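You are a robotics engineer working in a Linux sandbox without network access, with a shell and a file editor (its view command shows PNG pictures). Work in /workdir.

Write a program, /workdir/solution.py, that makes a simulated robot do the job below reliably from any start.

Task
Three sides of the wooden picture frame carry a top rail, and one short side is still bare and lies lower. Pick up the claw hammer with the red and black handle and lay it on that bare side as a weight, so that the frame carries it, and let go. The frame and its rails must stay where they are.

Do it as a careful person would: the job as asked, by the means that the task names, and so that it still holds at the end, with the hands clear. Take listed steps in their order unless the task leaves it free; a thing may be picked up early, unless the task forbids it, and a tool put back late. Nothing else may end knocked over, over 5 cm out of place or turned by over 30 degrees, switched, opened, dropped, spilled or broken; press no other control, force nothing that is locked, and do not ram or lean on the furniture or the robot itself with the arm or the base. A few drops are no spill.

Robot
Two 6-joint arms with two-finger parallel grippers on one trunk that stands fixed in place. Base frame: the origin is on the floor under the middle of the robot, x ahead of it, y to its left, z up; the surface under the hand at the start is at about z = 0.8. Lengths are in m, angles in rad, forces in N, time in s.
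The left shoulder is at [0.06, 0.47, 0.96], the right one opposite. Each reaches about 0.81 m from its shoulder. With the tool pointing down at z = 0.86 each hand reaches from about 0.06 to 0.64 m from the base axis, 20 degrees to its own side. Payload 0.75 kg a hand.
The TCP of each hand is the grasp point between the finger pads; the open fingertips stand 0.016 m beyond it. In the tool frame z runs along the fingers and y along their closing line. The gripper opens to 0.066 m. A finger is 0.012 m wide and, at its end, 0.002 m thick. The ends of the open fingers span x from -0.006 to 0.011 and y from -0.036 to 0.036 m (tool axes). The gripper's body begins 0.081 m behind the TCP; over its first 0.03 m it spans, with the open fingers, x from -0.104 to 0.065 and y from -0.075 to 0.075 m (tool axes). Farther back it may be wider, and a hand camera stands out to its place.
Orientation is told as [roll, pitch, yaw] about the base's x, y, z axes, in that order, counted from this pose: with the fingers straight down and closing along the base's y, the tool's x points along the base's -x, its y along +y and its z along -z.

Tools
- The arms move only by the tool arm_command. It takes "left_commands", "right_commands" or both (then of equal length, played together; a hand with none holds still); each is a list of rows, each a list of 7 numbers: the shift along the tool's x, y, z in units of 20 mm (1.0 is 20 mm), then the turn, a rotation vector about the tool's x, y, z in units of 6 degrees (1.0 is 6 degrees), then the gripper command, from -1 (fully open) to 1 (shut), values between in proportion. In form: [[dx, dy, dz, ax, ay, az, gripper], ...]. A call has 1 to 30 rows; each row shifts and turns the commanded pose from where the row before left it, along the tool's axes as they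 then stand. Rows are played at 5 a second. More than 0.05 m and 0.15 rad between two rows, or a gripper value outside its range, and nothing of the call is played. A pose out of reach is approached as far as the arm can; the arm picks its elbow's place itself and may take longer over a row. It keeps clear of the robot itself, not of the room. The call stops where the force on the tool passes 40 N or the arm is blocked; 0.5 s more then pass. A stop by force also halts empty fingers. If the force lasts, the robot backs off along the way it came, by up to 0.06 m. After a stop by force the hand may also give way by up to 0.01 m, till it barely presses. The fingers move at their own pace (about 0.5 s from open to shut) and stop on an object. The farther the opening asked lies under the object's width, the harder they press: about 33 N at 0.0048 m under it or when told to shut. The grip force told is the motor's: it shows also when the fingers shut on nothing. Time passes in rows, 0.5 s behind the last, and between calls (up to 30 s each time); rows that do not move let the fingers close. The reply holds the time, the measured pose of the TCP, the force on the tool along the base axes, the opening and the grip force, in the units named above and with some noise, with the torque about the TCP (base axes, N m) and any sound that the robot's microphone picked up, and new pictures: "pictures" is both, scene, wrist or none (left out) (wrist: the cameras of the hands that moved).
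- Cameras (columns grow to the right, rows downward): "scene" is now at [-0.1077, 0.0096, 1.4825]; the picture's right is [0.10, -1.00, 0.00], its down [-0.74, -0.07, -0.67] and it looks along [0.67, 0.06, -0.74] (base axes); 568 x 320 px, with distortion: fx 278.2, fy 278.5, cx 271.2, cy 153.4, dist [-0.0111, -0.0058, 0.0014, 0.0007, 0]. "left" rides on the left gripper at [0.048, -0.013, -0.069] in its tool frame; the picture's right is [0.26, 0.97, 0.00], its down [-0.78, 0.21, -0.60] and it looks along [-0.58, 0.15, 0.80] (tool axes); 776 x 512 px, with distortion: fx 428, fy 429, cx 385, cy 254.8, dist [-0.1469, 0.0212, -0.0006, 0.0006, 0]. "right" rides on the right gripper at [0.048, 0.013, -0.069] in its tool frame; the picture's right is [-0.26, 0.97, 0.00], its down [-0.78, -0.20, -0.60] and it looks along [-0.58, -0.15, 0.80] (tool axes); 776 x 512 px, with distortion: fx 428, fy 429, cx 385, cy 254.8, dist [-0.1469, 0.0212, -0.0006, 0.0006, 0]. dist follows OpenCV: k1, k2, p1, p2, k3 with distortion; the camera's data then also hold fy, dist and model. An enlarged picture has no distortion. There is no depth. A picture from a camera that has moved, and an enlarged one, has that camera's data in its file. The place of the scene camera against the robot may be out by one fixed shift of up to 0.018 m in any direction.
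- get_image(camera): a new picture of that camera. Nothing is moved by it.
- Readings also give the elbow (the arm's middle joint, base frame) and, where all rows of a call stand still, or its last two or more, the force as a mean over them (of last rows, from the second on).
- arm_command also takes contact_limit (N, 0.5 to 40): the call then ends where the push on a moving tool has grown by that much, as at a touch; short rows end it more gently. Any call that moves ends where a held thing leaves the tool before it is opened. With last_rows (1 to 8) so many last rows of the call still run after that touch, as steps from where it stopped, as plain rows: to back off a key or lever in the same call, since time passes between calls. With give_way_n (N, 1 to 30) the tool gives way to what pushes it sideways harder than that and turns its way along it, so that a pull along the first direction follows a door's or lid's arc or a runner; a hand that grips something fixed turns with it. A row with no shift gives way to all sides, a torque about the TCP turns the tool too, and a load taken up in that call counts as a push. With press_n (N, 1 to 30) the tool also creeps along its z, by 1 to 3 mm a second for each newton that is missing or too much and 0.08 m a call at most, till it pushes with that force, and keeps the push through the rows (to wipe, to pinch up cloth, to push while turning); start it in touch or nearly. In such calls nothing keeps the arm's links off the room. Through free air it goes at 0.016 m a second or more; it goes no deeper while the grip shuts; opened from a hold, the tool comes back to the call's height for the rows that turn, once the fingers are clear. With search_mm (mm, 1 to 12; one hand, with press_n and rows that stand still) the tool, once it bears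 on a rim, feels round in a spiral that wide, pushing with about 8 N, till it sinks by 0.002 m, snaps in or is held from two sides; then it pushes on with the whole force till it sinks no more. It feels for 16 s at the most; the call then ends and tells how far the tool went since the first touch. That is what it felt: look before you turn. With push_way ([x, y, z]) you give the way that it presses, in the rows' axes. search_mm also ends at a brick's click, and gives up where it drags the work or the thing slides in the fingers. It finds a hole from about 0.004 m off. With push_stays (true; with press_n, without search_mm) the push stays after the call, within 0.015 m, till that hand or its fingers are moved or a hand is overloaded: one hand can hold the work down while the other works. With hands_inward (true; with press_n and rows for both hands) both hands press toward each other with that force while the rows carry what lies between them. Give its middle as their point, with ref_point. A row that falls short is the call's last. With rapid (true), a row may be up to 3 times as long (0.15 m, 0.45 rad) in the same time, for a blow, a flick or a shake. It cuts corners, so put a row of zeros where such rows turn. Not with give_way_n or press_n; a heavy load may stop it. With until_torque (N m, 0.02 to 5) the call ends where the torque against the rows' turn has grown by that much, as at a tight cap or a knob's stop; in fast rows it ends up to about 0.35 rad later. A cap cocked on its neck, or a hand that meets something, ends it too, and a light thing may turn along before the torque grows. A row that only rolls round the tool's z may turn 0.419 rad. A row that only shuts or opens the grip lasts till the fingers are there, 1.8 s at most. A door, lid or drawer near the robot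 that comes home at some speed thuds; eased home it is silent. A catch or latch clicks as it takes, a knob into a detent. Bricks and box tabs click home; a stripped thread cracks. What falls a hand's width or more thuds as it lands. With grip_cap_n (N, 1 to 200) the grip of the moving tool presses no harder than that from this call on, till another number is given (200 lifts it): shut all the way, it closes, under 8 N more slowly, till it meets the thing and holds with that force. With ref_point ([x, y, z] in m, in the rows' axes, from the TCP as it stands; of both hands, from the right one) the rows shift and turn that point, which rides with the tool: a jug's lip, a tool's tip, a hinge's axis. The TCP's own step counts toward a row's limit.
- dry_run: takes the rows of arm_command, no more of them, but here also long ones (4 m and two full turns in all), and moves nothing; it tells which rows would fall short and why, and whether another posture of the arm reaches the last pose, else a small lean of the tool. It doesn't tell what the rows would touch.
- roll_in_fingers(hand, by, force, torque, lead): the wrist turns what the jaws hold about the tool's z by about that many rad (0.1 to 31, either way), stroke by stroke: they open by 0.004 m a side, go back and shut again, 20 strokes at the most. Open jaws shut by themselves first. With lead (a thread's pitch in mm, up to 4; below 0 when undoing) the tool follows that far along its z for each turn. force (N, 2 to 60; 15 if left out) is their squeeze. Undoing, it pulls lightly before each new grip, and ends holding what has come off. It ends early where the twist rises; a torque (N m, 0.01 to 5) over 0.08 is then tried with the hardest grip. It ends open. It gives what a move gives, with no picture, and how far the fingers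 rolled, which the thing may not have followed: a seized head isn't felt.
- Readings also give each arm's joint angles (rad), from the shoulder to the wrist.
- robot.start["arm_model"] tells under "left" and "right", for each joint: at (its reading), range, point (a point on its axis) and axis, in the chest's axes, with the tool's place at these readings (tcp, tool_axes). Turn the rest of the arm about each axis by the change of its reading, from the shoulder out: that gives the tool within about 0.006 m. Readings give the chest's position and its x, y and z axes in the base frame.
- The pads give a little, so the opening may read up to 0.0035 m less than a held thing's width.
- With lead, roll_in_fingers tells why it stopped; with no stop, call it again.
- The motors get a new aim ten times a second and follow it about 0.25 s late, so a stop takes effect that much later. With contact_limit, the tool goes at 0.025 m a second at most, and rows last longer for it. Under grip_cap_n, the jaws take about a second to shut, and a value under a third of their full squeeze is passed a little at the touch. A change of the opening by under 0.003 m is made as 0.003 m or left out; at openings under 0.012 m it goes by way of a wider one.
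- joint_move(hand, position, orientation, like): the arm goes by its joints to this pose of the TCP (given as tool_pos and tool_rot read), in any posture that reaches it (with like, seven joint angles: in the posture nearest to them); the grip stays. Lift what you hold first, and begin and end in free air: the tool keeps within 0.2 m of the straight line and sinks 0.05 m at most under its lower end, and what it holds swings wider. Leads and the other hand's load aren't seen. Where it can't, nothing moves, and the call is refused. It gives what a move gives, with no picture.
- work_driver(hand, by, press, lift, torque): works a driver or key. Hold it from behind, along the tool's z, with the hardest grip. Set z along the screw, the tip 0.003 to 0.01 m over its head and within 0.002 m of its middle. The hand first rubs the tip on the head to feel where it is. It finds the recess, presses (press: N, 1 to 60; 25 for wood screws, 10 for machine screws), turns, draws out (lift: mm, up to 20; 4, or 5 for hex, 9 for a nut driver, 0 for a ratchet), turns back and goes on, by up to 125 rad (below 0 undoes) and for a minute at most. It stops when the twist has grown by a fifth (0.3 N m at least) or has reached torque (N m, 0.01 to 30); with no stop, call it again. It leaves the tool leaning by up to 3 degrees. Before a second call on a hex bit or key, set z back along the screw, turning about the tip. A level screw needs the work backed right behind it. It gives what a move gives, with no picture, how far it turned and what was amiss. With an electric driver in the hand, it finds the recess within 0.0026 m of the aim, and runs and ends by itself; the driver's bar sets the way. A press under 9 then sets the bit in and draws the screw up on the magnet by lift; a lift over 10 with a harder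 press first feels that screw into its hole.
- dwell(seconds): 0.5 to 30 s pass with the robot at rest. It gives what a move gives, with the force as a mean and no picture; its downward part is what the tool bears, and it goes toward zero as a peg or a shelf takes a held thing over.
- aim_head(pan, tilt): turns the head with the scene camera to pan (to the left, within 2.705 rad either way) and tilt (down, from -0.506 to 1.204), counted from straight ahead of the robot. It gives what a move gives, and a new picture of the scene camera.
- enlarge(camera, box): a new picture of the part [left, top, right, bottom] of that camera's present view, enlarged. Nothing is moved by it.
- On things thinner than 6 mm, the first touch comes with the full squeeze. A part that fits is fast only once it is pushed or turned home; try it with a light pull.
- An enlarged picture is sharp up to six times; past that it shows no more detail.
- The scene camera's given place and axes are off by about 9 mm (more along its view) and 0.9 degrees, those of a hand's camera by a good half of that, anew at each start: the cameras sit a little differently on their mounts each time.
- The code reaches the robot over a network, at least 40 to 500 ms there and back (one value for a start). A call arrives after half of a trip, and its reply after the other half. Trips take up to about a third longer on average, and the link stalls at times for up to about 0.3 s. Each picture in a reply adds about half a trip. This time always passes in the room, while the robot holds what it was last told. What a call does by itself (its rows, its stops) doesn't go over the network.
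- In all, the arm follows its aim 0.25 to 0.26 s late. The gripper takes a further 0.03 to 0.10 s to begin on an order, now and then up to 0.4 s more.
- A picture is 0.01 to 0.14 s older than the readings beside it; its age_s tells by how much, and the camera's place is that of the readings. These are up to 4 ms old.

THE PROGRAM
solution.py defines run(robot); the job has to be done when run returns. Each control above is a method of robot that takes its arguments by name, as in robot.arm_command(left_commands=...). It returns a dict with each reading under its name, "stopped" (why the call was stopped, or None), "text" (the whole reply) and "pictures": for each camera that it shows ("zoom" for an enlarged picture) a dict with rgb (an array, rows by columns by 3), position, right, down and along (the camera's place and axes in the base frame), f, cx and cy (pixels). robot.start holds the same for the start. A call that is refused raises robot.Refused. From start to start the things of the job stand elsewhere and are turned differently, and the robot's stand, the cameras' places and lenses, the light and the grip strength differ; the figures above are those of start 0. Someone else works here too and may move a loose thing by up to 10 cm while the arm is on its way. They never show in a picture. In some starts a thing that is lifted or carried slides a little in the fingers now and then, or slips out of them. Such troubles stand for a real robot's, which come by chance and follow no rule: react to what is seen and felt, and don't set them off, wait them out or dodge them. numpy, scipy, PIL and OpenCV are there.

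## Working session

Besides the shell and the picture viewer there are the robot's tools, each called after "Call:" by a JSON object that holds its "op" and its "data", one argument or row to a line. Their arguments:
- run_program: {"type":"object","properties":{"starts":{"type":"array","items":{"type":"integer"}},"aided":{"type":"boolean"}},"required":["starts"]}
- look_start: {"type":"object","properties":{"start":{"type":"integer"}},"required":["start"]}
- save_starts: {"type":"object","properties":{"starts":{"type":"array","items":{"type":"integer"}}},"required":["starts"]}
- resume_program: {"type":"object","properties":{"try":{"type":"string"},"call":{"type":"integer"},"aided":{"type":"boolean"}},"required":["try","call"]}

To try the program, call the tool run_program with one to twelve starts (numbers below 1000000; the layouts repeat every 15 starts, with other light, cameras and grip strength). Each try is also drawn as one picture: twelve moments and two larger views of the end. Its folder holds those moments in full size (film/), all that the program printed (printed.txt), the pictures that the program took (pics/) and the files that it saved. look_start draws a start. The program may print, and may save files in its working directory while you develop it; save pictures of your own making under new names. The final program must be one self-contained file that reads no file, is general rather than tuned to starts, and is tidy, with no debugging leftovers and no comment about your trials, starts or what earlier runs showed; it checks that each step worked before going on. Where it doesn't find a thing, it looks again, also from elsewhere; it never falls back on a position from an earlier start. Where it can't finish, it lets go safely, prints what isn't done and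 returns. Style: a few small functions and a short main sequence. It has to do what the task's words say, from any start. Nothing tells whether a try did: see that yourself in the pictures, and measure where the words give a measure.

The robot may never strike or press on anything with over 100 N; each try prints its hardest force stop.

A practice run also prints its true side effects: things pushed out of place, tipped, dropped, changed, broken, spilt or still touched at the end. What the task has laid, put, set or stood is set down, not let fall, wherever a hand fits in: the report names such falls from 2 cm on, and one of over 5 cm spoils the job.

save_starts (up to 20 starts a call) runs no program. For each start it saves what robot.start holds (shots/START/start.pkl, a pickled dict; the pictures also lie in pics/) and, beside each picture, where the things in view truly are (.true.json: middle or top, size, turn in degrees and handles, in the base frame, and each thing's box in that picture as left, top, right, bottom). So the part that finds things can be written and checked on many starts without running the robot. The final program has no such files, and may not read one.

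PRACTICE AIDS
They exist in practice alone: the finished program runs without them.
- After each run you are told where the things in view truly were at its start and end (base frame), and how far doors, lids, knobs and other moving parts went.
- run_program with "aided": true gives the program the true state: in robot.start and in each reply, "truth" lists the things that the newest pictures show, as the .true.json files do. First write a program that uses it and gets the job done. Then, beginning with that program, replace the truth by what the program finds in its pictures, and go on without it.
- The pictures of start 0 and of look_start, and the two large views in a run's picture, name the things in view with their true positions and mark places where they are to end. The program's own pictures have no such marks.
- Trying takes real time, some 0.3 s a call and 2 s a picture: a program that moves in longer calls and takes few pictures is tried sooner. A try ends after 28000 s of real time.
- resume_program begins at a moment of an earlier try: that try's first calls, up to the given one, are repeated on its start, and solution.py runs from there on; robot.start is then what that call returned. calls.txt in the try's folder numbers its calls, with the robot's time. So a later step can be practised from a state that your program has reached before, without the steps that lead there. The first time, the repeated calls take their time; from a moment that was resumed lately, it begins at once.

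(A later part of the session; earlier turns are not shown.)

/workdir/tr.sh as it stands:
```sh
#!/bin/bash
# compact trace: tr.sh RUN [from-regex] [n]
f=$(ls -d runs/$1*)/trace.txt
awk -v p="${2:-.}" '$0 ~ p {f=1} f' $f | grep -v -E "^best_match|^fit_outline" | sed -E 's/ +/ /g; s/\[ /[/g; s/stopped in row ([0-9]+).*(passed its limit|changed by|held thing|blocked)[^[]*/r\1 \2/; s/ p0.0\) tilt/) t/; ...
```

```bash
cd /workdir && awk '/^plan/{f=1} f' runs/009_start3/trace.txt | sed -E 's/ +/ /g' | cut -c1-170 | head -60
```

```text
plan drag right facing 1 lean 0.30 along -0.14 to (496 -195 813 y-5.0 p-0.0) strain 0.478 0.440 over -0.017
 #9 t20 r 18r p [333.3 -96.2 939.3] F [ -8.6 -14.6 -3.1] w65.9 g0 TRUE (555 -104 813 y-5.0 p0.0) tilt 1 z[0.798, 0.828] 
 err [ 4.5 -2.7 -0.7] [-0.6 0.1 0.1] D 0.493
best_match (594 -83 813 y-1.0 p-0.0) 1.36
fit_outline hamme (594 -83 813 y-1.0 p-0.0) -> (554 -83 827 y-3.0 p2.1) {'shaft': 20, 'grip': 10, 'collar': 3, 'neck': 3}
 #11 t23 r 10r p [410. -76.4 887.8] F [-10.3 -13.1 1.8] w65.9 g0 TRUE (555 -104 813 y-5.0 p0.0) tilt 1 z[0.798, 0.828] 
 err [-4. -0.3 -1.1] [-0.1 0. -0.1] D 0.502
fit_outline hamme (554 -83 827 y-3.0 p2.1) -> (547 -87 825 y-2.3 p1.2) {'shaft': 20, 'grip': 3, 'collar': 3, 'neck': 3}
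 #13 t25 r 4r p [408.7 -78.3 877.1] F [1.3 2.9 5.2] w65.9 g0 TRUE (555 -104 813 y-5.0 p0.0) tilt 1 z[0.798, 0.828] 
 err [2.3 3.2 4.8] [ 0.4 -0.3 -0. ] D 0.497
 #14 t27 r 4r p [407.4 -81.6 861.8] F [-0.3 1.3 6.4] w65.9 g0 TRUE (555 -104 813 y-5.0 p0.0) tilt 1 z[0.798, 0.828] 
 err [ 1. -0.1 0.5] [-0.1 -0.1 0. ] D 0.492
 #15 t28 r 3r p [406.2 -82.1 851.3] F [ 0.4 -0.1 5.7] w65.9 g0 TRUE (555 -104 813 y-5.0 p0.0) tilt 1 z[0.798, 0.828] 
 err [-0.2 -0.6 -0. ] [-0.1 0.1 0. ] D 0.490
 #16 t30 r 10r CL p [406.7 -81.4 821.3] F [1.7 3.3 6.1] w65.9 g0 TRUE (555 -104 813 y-5.0 p0.0) tilt 1 z[0.798, 0.828] 
 #17 t32 r 4r p [406.8 -81.5 820.3] F [3.9 6.2 8.8] w30.8 g33 TRUE (556 -104 813 y-6.0 p0.0) tilt 1 z[0.798, 0.828] 
fit_outline hamme (547 -87 825 y-2.3 p1.2) -> (543 -88 825 y-2.4 p1.0) {'shaft': 18, 'grip': 6, 'collar': 3, 'neck': 3}
 #19 t34 r 4r p [406.6 -81.7 820.5] F [ 4.5 5.3 -6.9] w30.8 g33 TRUE (555 -104 813 y-6.0 p0.0) tilt 1 z[0.798, 0.828] 
 err [ -2.5 -3.4 -15.4] [-1.4 1.1 0. ] D 0.485
 #20 t37 r 14r p [ 349.1 -162. 820.2] F [ 9.1 14.7 -6.4] w30.8 g33 TRUE (501 -177 814 y-3.0 p0.0) tilt 1 z[0.799, 0.829] 
 err [-0.2 1.6 -0.3] [-0. -0.3 1.4] D 0.385
 #21 t39 r 14r CL p [ 351.1 -159.3 820. ] F [-0.6 -1.4 -0.7] w30.8 g32 TRUE (503 -178 814 y-4.0 p0.0) tilt 0 z[0.8, 0.828] STOP stopped in row 7 (right hand): the force o
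 #22 t41 r 4r p [ 351.1 -160.5 820.5] F [1.7 1.9 1.6] w58.9 g0 TRUE (503 -178 813 y-4.0 p0.0) tilt 1 z[0.798, 0.828] 
 #23 t44 r 13r p [ 348.7 -163.2 937.9] F [ 0.5 0.3 -9.9] w58.9 g0 TRUE (503 -178 813 y-4.0 p0.0) tilt 1 z[0.798, 0.828] 
 #24 t46 r 4r p [ 349.1 -163. 939.8] F [ 1.8 -0.5 -7.7] w65.5 g0 TRUE (503 -178 813 y-4.0 p0.0) tilt 1 z[0.798, 0.828] 
 #25 t50 r 16r p [ 278.6 -551.9 1117.1] F [-7.1 5.9 -9.4] w65.5 g0 TRUE (503 -178 813 y-4.0 p0.0) tilt 1 z[0.798, 0.828] 
 err [-1.5 -2.1 -2.7] [ 2.3 -1. 0. ] D 0.426
best_match (516 248 813 y-1.9 p-0.0) 0.63
fit_outline frame (225 258 813 y-1.9 p0.0) -> (230 259 813 y-2.0 p-0.0) {'front': 9, 'near': 7, 'far': 9, 'left': 9, 'right': 9}
best_match (510 -185 813 y0.0 p0.0) 1.18
fit_outline hamme (510 -185 813 y0.0 p0.0) -> (501 -187 813 y-3.2 p-0.0) {'shaft': 20, 'grip': 12, 'collar': 3, 'neck': 3, 'butt': 3}
fit_outline hamme (501 -187 813 y-3.2 p0.0) -> (501 -187 813 y-3.2 p-0.0) {'shaft': 20, 'grip': 12, 'collar': 3, 'neck': 3, 'butt': 2}
fit_outline hamme (501 -187 813 y-3.2 p0.0) -> (501 -187 813 y-3.2 p-0.0) {'shaft': 20, 'grip': 12, 'collar': 3, 'neck': 3, 'butt': 1}
survey frame (230 259 813 y-2.0 p-0.0) true (231 267 813 y-2.0 p0.0) hammer (501 -187 813 y-3.2 p-0.0) TRUE (503 -178 813 y-4.0 p0.0) tilt 1 z[0.798, 0.828]
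plan carry right facing 1 lean 0.49 along -0.00 to (276 131 834 y82.0 p0.0) strain 0.452 0.549 over -0.012
 #29 t56 r 16r p [ 414.2 -187.2 938. ] F [-11.9 -10. -2. ] w65.5 g0 TRUE (503 -178 813 y-4.0 p0.0) tilt 1 z[0.798, 0.828] 
 err [-1. -5.2 -2. ] [-0.6 0.4 0.5] D 0.482
best_match (521 -167 813 y-1.2 p-0.0) 1.02
fit_outline hamme (521 -167 813 y-1.2 p-0.0) -> (500 -165 826 y-1.4 p1.3) {'shaft': 20, 'collar': 3, 'neck': 3}
 #31 t59 r 12r p [ 500.5 -162.2 895.8] F [-2.8 -3.2 4.8] w65.5 g0 TRUE (503 -178 813 y-4.0 p0.0) tilt 1 z[0.798, 0.828] 
 err [1.9 2.9 3.2] [-0.1 -0.1 -0.7] D 0.476
fit_outline hamme (500 -165 826 y-1.4 p1.3) -> (491 -168 822 y-2.5 p1.2) {'shaft': 3, 'neck': 3}
 #33 t61 r 6r p [ 498.2 -163.4 924.2] F [ 1.4 0.2 -9.4] w65.5 g0 TRUE (503 -178 813 y-4.0 p0.0) tilt 1 z[0.798, 0.828] 
 #34 t63 r 4r p [ 498.3 -163. 925.3] F [ 3.7 2.3 -6.8] w65.5 g0 TRUE (503 -178 813 y-4.0 p0.0) tilt 1 z[0.798, 0.828] 
Looking again: the hammer isn't where it was seen.
 #35 t67 r 18r p [ 277.4 -557. 1116.4] F [ 0.2 2.7 -8.2] w65.5 g0 TRUE (503 -178 813 y-4.0 p0.0) tilt 1 z[0.798, 0.828] 
 err [-2.7 -7.2 -3.4] [ 2.7 -1.3 0.3] D 0.426
best_match (516 248 813 y-2.0 p-0.0) 0.63
fit_outline frame (225 258 813 y-2.0 p0.0) -> (230 259 813 y-2.0 p-0.0) {'front': 9, 'near': 7, 'far': 9, 'left': 9, 'right': 9}
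best_match (510 -185 813 y-4.0 p0.0) 1.19
fit_outline hamme (510 -185 813 y-4.0 p0.0) -> (501 -187 813 y-3.2 p-0.0) {'shaft': 20, 'grip': 12, 'collar': 3, 'neck': 3, 'butt': 3}
fit_outline hamme (501 -187 813 y-3.2 p0.0) -> (501 -187 813 y-3.2 p-0.0) {'shaft': 20, 'grip': 12, 'collar': 3, 'neck': 3, 'butt': 2}
fit_outline hamme (501 -187 813 y-3.2 p0.0) -> (501 -187 813 y-3.2 p-0.0) {'shaft': 20, 'grip': 12, 'collar': 3, 'neck': 3, 'butt': 2}
survey frame (230 259 813 y-2.0 p-0.0) true (231 267 813 y-2.0 p0.0) hammer (501 -187 813 y-3.2 p-0.0) TRUE (503 -178 813 y-4.0 p0.0) tilt 1 z[0.798, 0.828]
plan carry right facing 1 lean 0.49 along -0.00 to (276 131 834 y82.0 p0.0) strain 0.452 0.549 over -0.012
 #39 t73 r 16r p [ 415.8 -185.4 940.4] F [-12. -11. -1.3] w65.5 g0 TRUE (503 -178 813 y-4.0 p0.0) tilt 1 z[0.798, 0.828] 
 err [ 0.4 -3.5 0.4] [-0.9 -0.3 -0. ] D 0.484
best_match (521 -167 813 y-1.2 p-0.0) 1.01
fit_outline hamme (521 -167 813 y-1.2 p-0.0) -> (499 -165 826 y-1.3 p1.2) {'shaft': 20, 'collar': 2, 'neck': 3}
 #41 t77 r 12r p [ 500.7 -163.6 897.8] F [0.2 0. 7.6] w65.5 g0 TRUE (503 -178 813 y-4.0 p0.0) tilt 1 z[0.798, 0.828] 
```

```bash
cd /workdir && ./tr.sh 009_start4 "^plan" 140 | grep -E "w2[0-9]|w0\.0|^plan|Looking|locate|survey" | sed -E 's/F \[[^]]*\] //; s/err \[[^]]*\] \[[^]]*\]//' | cut -c1-130; ./tr.sh 009_start2 "^plan" 140 | grep -E "w2[0-9]|w0\.0|^plan|Looking|locate|survey|watch" | sed -E 's/F \[[^]]*\] //; s/err \[[^]]*\] \[[^]]*\]//' | cut -c1-130
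```

```text
plan carry right facing -1 lean 0.49 along 0.00 to (292 79 839 y-89.7 p-0.0) strain 0.440 0.513 over -0.030
 #17 t34 r 4r p [337.3 -301.9 819.6] w23.5 (328 -319 813 y-111.0) t 1 z[0.798, 0.828] 
 #19 t36 r 4r p [342.3 -302. 827.7] w23.5 (333 -320 828 y-110.0) t 5 z[0.799, 0.857]  |  D 0.260
 #20 t37 r 5r p [334.8 -304.5 871.1] w23.5 (326 -328 887 y-109.0) t 20 z[0.815, 0.959]  |  D 0.269
 #22 t39 r 5r p [332.5 -262.9 884.9] w23.5 (324 -286 903 y-107.0) t 21 z[0.828, 0.978]  |  D 0.283
 #23 t41 r 5r p [325.9 -225.8 876. ] w23.5 (318 -249 893 y-105.0) t 21 z[0.82, 0.967]  |  D 0.299
 #25 t43 r 5r p [322.4 -185.9 873.4] w23.5 (315 -209 891 y-103.0) t 21 z[0.818, 0.964]  |  D 0.320
 #26 t45 r 5r p [317.4 -148.3 874.9] w23.5 (310 -171 893 y-101.0) t 21 z[0.82, 0.966]  |  D 0.342
 #28 t47 r 5r p [308.9 -107.9 875. ] w23.5 (303 -131 894 y-99.0) t 21 z[0.819, 0.968]  |  D 0.366
 #29 t48 r 5r p [305. -69.3 874.2] w23.5 (300 -92 893 y-97.0) t 21 z[0.819, 0.967]  |  D 0.396
 #31 t51 r 9r p [302. -21.8 877.8] w23.5 (300 -43 873 y-96.0) t 3 z[0.853, 0.892]  |  D 0.496
 #32 t53 r 5r p [295.4 17.2 878.5] w23.5 (292 -3 873 y-95.0) t 3 z[0.854, 0.892]  |  D 0.528
 #34 t55 r 5r p [288.9 53.2 880.1] w23.5 (288 31 874 y-93.0) t 3 z[0.856, 0.893]  |  D 0.560
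 #35 t57 r 5r p [284.8 94. 879.7] w23.5 (284 73 874 y-91.0) t 3 z[0.856, 0.893]  |  D 0.595
locate None hammer (282 65 867 y-91.0 p-0.4) (284 73 874 y-91.0) t 3 z[0.856, 0.893]
 #40 t59 r 3r p [287.9 101.5 882.8] w23.5 (287 79 877 y-91.0) t 4 z[0.857, 0.897]  |  D 0.606
locate None hammer (285 71 871 y-90.8 p0.2) (287 79 877 y-91.0) t 4 z[0.857, 0.897]
 #43 t60 r 2r p [287.9 101.5 882. ] w23.5 (287 79 876 y-91.0) t 4 z[0.856, 0.896]  |  D 0.606
locate None hammer (285 71 869 y-90.8 p0.2) (287 79 876 y-91.0) t 4 z[0.856, 0.896]
 #46 t62 r 3r p [288.2 102.1 880.8] w23.5 (288 80 875 y-90.0) t 3 z[0.856, 0.895]  |  D 0.605
locate None hammer (286 73 868 y-90.7 p0.5) (288 80 875 y-90.0) t 3 z[0.856, 0.894]
 #49 t64 r 3r p [288.6 100.3 851.2] w23.5 (288 78 843 y-90.0) t 4 z[0.819, 0.868]  |  D 0.605
 #50 t65 r 24r CL p [288.4 98.9 847.7] w23.5 (288 77 839 y-90.0) t 5 z[0.813, 0.866] STOP r2 changed by
survey frame (230 208 813 y-2.7 p0.0) true (231 217 813 y-2.0 p0.0) hammer (279 66 837 y-89.9 p2.5) (286 76 833 y-90.0) t 2 z[0.81
plan carry left facing 1 lean 0.30 along -0.00 to (276 134 826 y-80.7 p-0.0) strain 0.440 0.440 over -0.030
 #66 t94 l 4r p [280.5 73.3 841.3] w21.6 (280 76 833 y-91.0) t 2 z[0.811, 0.854] 
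 #68 t96 l 5r p [280.4 74.6 842.7] w21.6 (279 78 834 y-91.0) t 3 z[0.811, 0.856]  |  D 0.396
 #69 t98 l 4r p [281. 73.8 877.8] w0.0 (280 81 833 y-90.0) t 3 z[0.81, 0.856] STOP r4 held thing
 #70 t101 l 8r p [279.4 75.8 935.8] w0.0 (280 81 833 y-90.0) t 3 z[0.81, 0.856] 
Looking again: the hammer slipped out of the fingers.
survey frame (230 208 813 y-2.7 p0.0) true (231 217 813 y-2.0 p0.0) hammer (272 72 837 y-90.7 p2.5) (280 81 833 y-90.0) t 3 z[0.81
plan carry left facing 1 lean 0.30 along -0.00 to (276 134 826 y-80.7 p-0.0) strain 0.440 0.440 over -0.030
 #84 t126 l 4r p [274.2 79. 840.3] w21.3 (275 82 833 y-91.0) t 3 z[0.81, 0.855] 
 #86 t128 l 5r p [274. 80. 841.3] w21.3 (272 83 833 y-92.0) t 3 z[0.81, 0.856]  |  D 0.390
 #87 t129 l 4r p [272.8 83. 867.3] w21.3 (273 87 864 y-91.0) t 2 z[0.847, 0.882]  |  D 0.402
 #89 t131 l 3r p [277.9 100.2 875.8] w21.3 (278 104 871 y-88.0) t 3 z[0.853, 0.889]  |  D 0.387
 #90 t132 l 4r p [281. 131.8 872.5] w21.3 (281 135 869 y-84.0) t 2 z[0.852, 0.885]  |  D 0.363
locate None hammer (273 127 870 y-84.8 p0.3) (281 135 869 y-84.0) t 2 z[0.852, 0.886]
 #95 t135 l 3r p [282.9 139. 866.1] w21.3 (283 142 863 y-80.0) t 2 z[0.846, 0.88]  |  D 0.357
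locate None hammer (276 134 863 y-80.6 p-0.2) (283 143 863 y-80.0) t 2 z[0.846, 0.88]
 #98 t136 l 2r p [284.7 138.3 864.6] w21.3 (284 141 859 y-80.0) t 3 z[0.839, 0.879]  |  D 0.353
locate None hammer (277 132 861 y-80.4 p1.0) (284 141 859 y-80.0) t 3 z[0.839, 0.879]
 #101 t138 l 3r p [285.6 137.8 859.6] w21.3 (286 141 854 y-80.0) t 3 z[0.833, 0.875]  |  D 0.352
locate None hammer (278 132 856 y-80.5 p1.0) (286 141 854 y-80.0) t 3 z[0.833, 0.875]
 #104 t140 l 3r p [284.4 140.2 847.2] w21.3 (285 143 844 y-80.0) t 2 z[0.827, 0.86]  |  D 0.351
 #105 t142 l 23r CL p [285.3 138.2 834.5] w21.3 (285 141 830 y-80.0) t 3 z[0.812, 0.848] STOP r8 changed by
survey frame (230 208 813 y-2.7 p0.0) true (231 217 813 y-2.0 p0.0) hammer (278 132 826 y-80.7 p0.0) (286 141 826 y-80.0) t 1 z[0.
plan carry right facing -1 lean 0.49 along 0.00 to (331 94 826 y-80.4 p-0.0) strain 0.440 0.553 over -0.007
 #17 t36 r 4r p [315.6 -391.4 823.2] w23.6 (308 -404 813 y-88.0) t 1 z[0.798, 0.828] 
 #19 t38 r 5r p [320.5 -391.7 832.4] w23.4 (314 -405 813 y-88.0) t 1 z[0.798, 0.828]  |  D 0.260
 #20 t40 r 5r p [313.8 -390.9 877.5] w0.0 (311 -406 813 y-88.0) t 1 z[0.798, 0.828] STOP r5 held thing
 #21 t42 r 8r p [311.1 -390.7 941.8] w0.0 (311 -406 813 y-88.0) t 1 z[0.798, 0.828] 
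Looking again: the hammer slipped out of the fingers.
survey frame (285 169 813 y-2.4 p0.0) true (281 167 813 y-2.0 p0.0) hammer (309 -409 813 y-88.1 p0.0) (311 -406 813 y-88.0) t 1 z[
plan carry right facing -1 lean 0.49 along 0.00 to (331 95 826 y-80.4 p0.0) strain 0.440 0.553 over -0.007
 #35 t69 r 4r p [317.1 -393.9 823.1] w23.6 (310 -406 813 y-88.0) t 1 z[0.798, 0.828] 
 #37 t72 r 5r p [320. -394.6 830.1] w23.6 (314 -406 819 y-87.0) t 1 z[0.804, 0.835]  |  D 0.261
 #38 t73 r 6r p [313.4 -394.1 876.8] w23.6 (307 -408 864 y-89.0) t 1 z[0.848, 0.881]  |  D 0.270
watch hammer (311 -404 867 y-89.2 p0.2) sight [13. 2.6 3.1 -28.3] (307 -408 864 y-89.0) t 1 z[0.848, 0.881]
 #40 t76 r 5r p [320.5 -353.8 883.4] w23.6 (315 -368 871 y-88.0) t 1 z[0.854, 0.888]  |  D 0.277
 #41 t78 r 5r p [320.4 -311.2 879.5] w23.6 (316 -325 867 y-87.0) t 1 z[0.85, 0.884]  |  D 0.283
watch hammer (318 -321 870 y-87.6 p0.2) sight [13. 2.8 2.9 -28.2] (316 -325 867 y-87.0) t 1 z[0.85, 0.884]
 #43 t80 r 5r p [322.3 -270. 877.7] w23.6 (317 -284 865 y-87.0) t 1 z[0.85, 0.881]  |  D 0.299
 #44 t82 r 5r p [321.6 -229. 876.5] w23.6 (317 -242 864 y-86.0) t 1 z[0.848, 0.88]  |  D 0.314
watch hammer (320 -240 868 y-86.2 p0.3) sight [13.1 2.9 1.8 -28.4] (317 -242 864 y-86.0) t 1 z[0.848, 0.88]
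 #46 t84 r 5r p [324.8 -185.3 876.5] w23.6 (322 -198 865 y-85.0) t 1 z[0.849, 0.88]  |  D 0.340
 #47 t86 r 5r p [325.1 -144.8 876. ] w23.6 (322 -158 864 y-84.0) t 1 z[0.848, 0.88]  |  D 0.365
watch hammer (324 -154 866 y-84.2 p-0.8) sight [12.3 2.5 3.6 -27.3] (322 -157 864 y-84.0) t 1 z[0.848, 0.88]
 #49 t88 r 5r p [326.5 -103.3 878.6] w23.6 (324 -116 866 y-84.0) t 2 z[0.847, 0.884]  |  D 0.395
 #50 t90 r 5r p [327.9 -63.4 876.8] w23.6 (327 -76 864 y-83.0) t 2 z[0.846, 0.882]  |  D 0.426
watch hammer (327 -72 866 y-83.1 p-0.3) sight [12.5 2.4 4.3 -27.1] (327 -76 864 y-83.0) t 2 z[0.846, 0.882]
 #52 t92 r 5r p [328. -21.8 878.4] w23.6 (327 -34 865 y-83.0) t 3 z[0.844, 0.885]  |  D 0.459
 #53 t94 r 5r p [331.3 20.7 877.7] w23.6 (330 9 864 y-83.0) t 2 z[0.845, 0.884]  |  D 0.494
watch hammer (330 12 868 y-81.9 p0.2) sight [11.6 2.3 4.3 -27.1] (330 9 864 y-83.0) t 2 z[0.845, 0.884]
 #55 t96 r 5r p [331. 61.2 876.3] w23.6 (331 50 863 y-82.0) t 3 z[0.844, 0.883]  |  D 0.528
 #56 t98 r 5r p [333.5 103.6 878.4] w23.6 (333 92 865 y-83.0) t 3 z[0.845, 0.885]  |  D 0.565
watch hammer (332 99 868 y-81.0 p0.2) sight [8.1 2.6 6.7 -27.1] (333 92 865 y-83.0) t 3 z[0.845, 0.885]
locate None hammer (332 93 868 y-82.0 p0.2) (333 93 865 y-83.0) t 3 z[0.845, 0.885]
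 #61 t101 r 2r p [331.4 104.4 872.4] w23.6 (331 94 859 y-81.0) t 3 z[0.839, 0.879]  |  D 0.566
watch hammer (330 94 861 y-80.5 p0.4) sight [8.2 2.6 7.4 -27.2] (331 94 858 y-81.0) t 3 z[0.838, 0.878]
locate None hammer (330 95 861 y-80.6 p0.4) (331 94 858 y-81.0) t 3 z[0.838, 0.878]
 #64 t103 r 2r p [332.6 106.9 868.4] w23.6 (333 96 856 y-80.0) t 3 z[0.839, 0.873]  |  D 0.565
watch hammer (331 97 857 y-80.1 p-0.8) sight [8.5 2.9 7.5 -27. ] (333 96 855 y-80.0) t 3 z[0.838, 0.872]
locate None hammer (330 96 857 y-79.8 p-0.8) (333 96 855 y-80.0) t 3 z[0.838, 0.872]
 #67 t105 r 2r p [332.6 104.3 856.1] w23.6 (332 94 842 y-81.0) t 2 z[0.823, 0.862]  |  D 0.565
watch hammer (331 94 846 y-80.1 p0.6) sight [7.5 2.3 6.9 -27.3] (332 94 842 y-81.0) t 3 z[0.823, 0.862]
locate None hammer (331 93 846 y-80.2 p0.6) (332 94 842 y-81.0) t 3 z[0.823, 0.862]
 #70 t107 r 2r p [334.3 107.2 855.9] w23.6 (334 97 843 y-81.0) t 3 z[0.826, 0.861]  |  D 0.565
 #71 t110 r 26r CL p [335.8 109.7 840.9] w23.6 (335 99 828 y-81.0) t 3 z[0.809, 0.846] STOP r10 changed by
survey frame (285 169 813 y-2.4 p0.0) true (281 167 813 y-2.0 p0.0) hammer (334 101 826 y-81.5 p0.0) (336 99 826 y-81.0) t 1 z[0.8
```

```bash
cd /workdir && grep -E "^watch" runs/009_start1/trace.txt | sed -E 's/ +/ /g' | cut -c1-140; echo; grep -E "^watch" runs/007_start1/trace.txt | sed -E 's/ +/ /g' | cut -c1-140; python3 show.py 009_start3 30 32 32:red 10 12 18
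```

```text
watch hammer (303 -315 864 y-88.8 p5.8) sight [ 1.9 1.1 -3.1 21.6] TRUE (297 -315 854 y-89.0 p0.0) tilt 6 z[0.821, 0.887]
watch hammer (335 -273 877 y-68.9 p-1.0) sight [ 0.5 1.5 -1.5 21.8] TRUE (329 -271 879 y-69.0 p0.0) tilt 1 z[0.863, 0.894]
watch hammer (382 -226 861 y-49.0 p3.5) sight [ 2.4 1.3 4.6 18.3] TRUE (378 -226 855 y-49.0 p0.0) tilt 6 z[0.823, 0.887]
watch hammer (434 -171 867 y-28.6 p0.0) sight [ 1.9 1.6 5. 18. ] TRUE (430 -170 868 y-29.0 p0.0) tilt 4 z[0.845, 0.89]
watch hammer (457 -108 868 y-8.0 p-0.1) sight [ 2.5 1.9 5.2 18.1] TRUE (455 -106 868 y-8.0 p0.0) tilt 4 z[0.844, 0.892]
watch hammer (455 -48 868 y11.6 p0.2) sight [ 3.2 1.3 4.8 17.9] TRUE (454 -46 867 y11.0 p0.0) tilt 5 z[0.841, 0.894]
watch hammer (428 14 868 y31.2 p0.2) sight [ 3.4 1.5 4.1 17.8] TRUE (428 17 867 y31.0 p0.0) tilt 5 z[0.839, 0.895]
watch hammer (374 67 869 y51.7 p0.1) sight [ 3.5 1.1 4.1 17.5] TRUE (375 71 868 y51.0 p0.0) tilt 5 z[0.84, 0.897]
watch hammer (297 112 870 y71.7 p0.0) sight [ 3.4 0.9 4.1 17.4] TRUE (296 118 869 y71.0 p0.0) tilt 6 z[0.839, 0.899]
watch hammer (274 130 867 y81.2 p1.7) sight [ 4.7 0.8 3.4 16. ] TRUE (272 137 866 y81.0 p0.0) tilt 6 z[0.835, 0.897]
watch hammer (270 133 869 y82.2 p0.5) sight [ 5.4 0.7 4. 15.2] TRUE (272 142 871 y84.0 p0.0) tilt 5 z[0.845, 0.896]
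watch hammer (273 131 861 y82.3 p-0.4) sight [ 5.4 0.7 4.1 15.4] TRUE (277 140 864 y83.0 p0.0) tilt 5 z[0.84, 0.887]
watch hammer (274 134 858 y82.0 p0.2) sight [ 4.8 0.7 3.9 15.7] TRUE (278 143 860 y83.0 p0.0) tilt 5 z[0.834, 0.886]
watch hammer (280 145 866 y85.7 p0.1) sight [ 5.9 -0.1 -1.5 -15.8] TRUE (280 149 866 y84.0 p0.0) tilt 0 z[0.851, 0.881]
watch hammer (279 215 869 y81.7 p-0.1) sight [ 6.2 -0.4 -1.8 -16. ] TRUE (279 217 871 y80.0 p0.0) tilt 1 z[0.854, 0.889]
watch hammer (280 291 870 y78.2 p-0.3) sight [ 6.2 -0.5 -1.7 -15.9] TRUE (279 292 874 y76.0 p0.0) tilt 2 z[0.854, 0.894]
watch hammer (281 329 867 y73.7 p-1.0) sight [ 5.3 0.2 0.2 -15.5] TRUE (279 330 874 y74.0 p0.0) tilt 3 z[0.852, 0.896]
watch hammer (278 328 865 y75.3 p-0.5) sight [ 5.2 0.9 1. -15. ] TRUE (285 332 871 y74.0 p0.0) tilt 2 z[0.852, 0.891]
watch hammer (281 329 857 y75.9 p-0.4) sight [ 4.7 1.2 1.6 -14.7] TRUE (287 334 863 y75.0 p0.0) tilt 1 z[0.845, 0.881]
watch hammer (282 332 851 y77.6 p0.8) sight [ 5.7 -0.1 -0.3 -15.5] TRUE (289 335 855 y75.0 p0.0) tilt 1 z[0.838, 0.871]

watch hammer (308 -313 867 y-89.2 p-0.6) sight [-5. 1.1 -0.7 26.2] TRUE (302 -312 868 y-89.0 p0.0) tilt 1 z[0.851, 0.884]
watch hammer (337 -299 872 y-69.7 p-0.5) sight [-6.3 1.4 0.7 26.4] TRUE (331 -296 873 y-69.0 p0.0) tilt 0 z[0.858, 0.887]
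watch hammer (380 -275 868 y-48.8 p0.5) sight [-5.6 1.5 0.5 26. ] TRUE (374 -274 868 y-49.0 p0.0) tilt 1 z[0.852, 0.884]
watch hammer (430 -242 869 y-29.3 p0.9) sight [-3.8 2. -1.1 25.1] TRUE (427 -244 870 y-30.0 p0.0) tilt 1 z[0.853, 0.886]
watch hammer (459 -206 867 y-10.3 p-0.5) sight [-4.7 3. 0.2 25.5] TRUE (457 -205 869 y-10.0 p0.0) tilt 1 z[0.853, 0.886]
watch hammer (457 -170 868 y8.9 p-0.1) sight [-5.2 1.8 0.5 25.6] TRUE (453 -169 869 y9.0 p0.0) tilt 2 z[0.849, 0.89]
watch hammer (435 -128 867 y28.8 p0.0) sight [-5.3 1.8 0.1 25.7] TRUE (435 -127 868 y28.0 p0.0) tilt 3 z[0.845, 0.891]
watch hammer (383 -101 866 y48.6 p-0.2) sight [-4.7 1.6 -0.6 25.6] TRUE (383 -99 867 y48.0 p0.0) tilt 3 z[0.844, 0.89]
watch hammer (312 -76 870 y68.1 p0.2) sight [-4.7 1.4 -0.8 25.5] TRUE (313 -73 870 y67.0 p0.0) tilt 4 z[0.845, 0.896]
watch hammer (274 -63 873 y88.0 p0.9) sight [-4.7 0.6 -1.1 24.9] TRUE (276 -60 873 y86.0 p0.0) tilt 4 z[0.847, 0.899]
watch hammer (276 -63 864 y87.5 p0.8) sight [-1.1 0.8 2.6 24.2] TRUE (277 -49 865 y89.0 p0.0) tilt 5 z[0.839, 0.892]
watch hammer (273 -62 844 y88.0 p0.6) sight [ 0.5 0.5 1.9 23.7] TRUE (276 -49 846 y89.0 p0.0) tilt 4 z[0.822, 0.869]
watch hammer (280 -52 866 y89.8 p-2.9) sight [ 3.4 0.1 4.6 -24.2] TRUE (282 -48 869 y88.0 p0.0) tilt 3 z[0.848, 0.891]
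watch hammer (278 34 870 y87.2 p-0.2) sight [ 3.7 0.1 5.1 -24.2] TRUE (279 37 870 y85.0 p0.0) tilt 1 z[0.854, 0.886]
watch hammer (279 118 867 y83.6 p0.5) sight [ 5.1 -0.1 7.9 -24.8] TRUE (278 121 867 y82.0 p0.0) tilt 3 z[0.849, 0.884]
watch hammer (280 203 870 y80.6 p-0.5) sight [ 5.3 -0.3 7.4 -24.9] TRUE (277 203 874 y79.0 p0.0) tilt 3 z[0.853, 0.894]
watch hammer (280 287 867 y76.1 p-0.6) sight [ 4.4 0.6 9.2 -24.6] TRUE (276 286 874 y76.0 p0.0) tilt 3 z[0.852, 0.897]
watch hammer (281 328 869 y75.6 p-0.4) sight [ 4.5 0.5 9.4 -24.6] TRUE (279 327 876 y75.0 p0.0) tilt 3 z[0.853, 0.899]
watch hammer (280 331 867 y75.7 p0.3) sight [ 5.6 0.7 12. -24.8] TRUE (286 334 873 y74.0 p0.0) tilt 2 z[0.853, 0.893]
watch hammer (280 329 855 y75.6 p-0.2) sight [ 5.2 0.3 12.8 -24.6] TRUE (284 333 863 y75.0 p0.0) tilt 3 z[0.842, 0.884]
```

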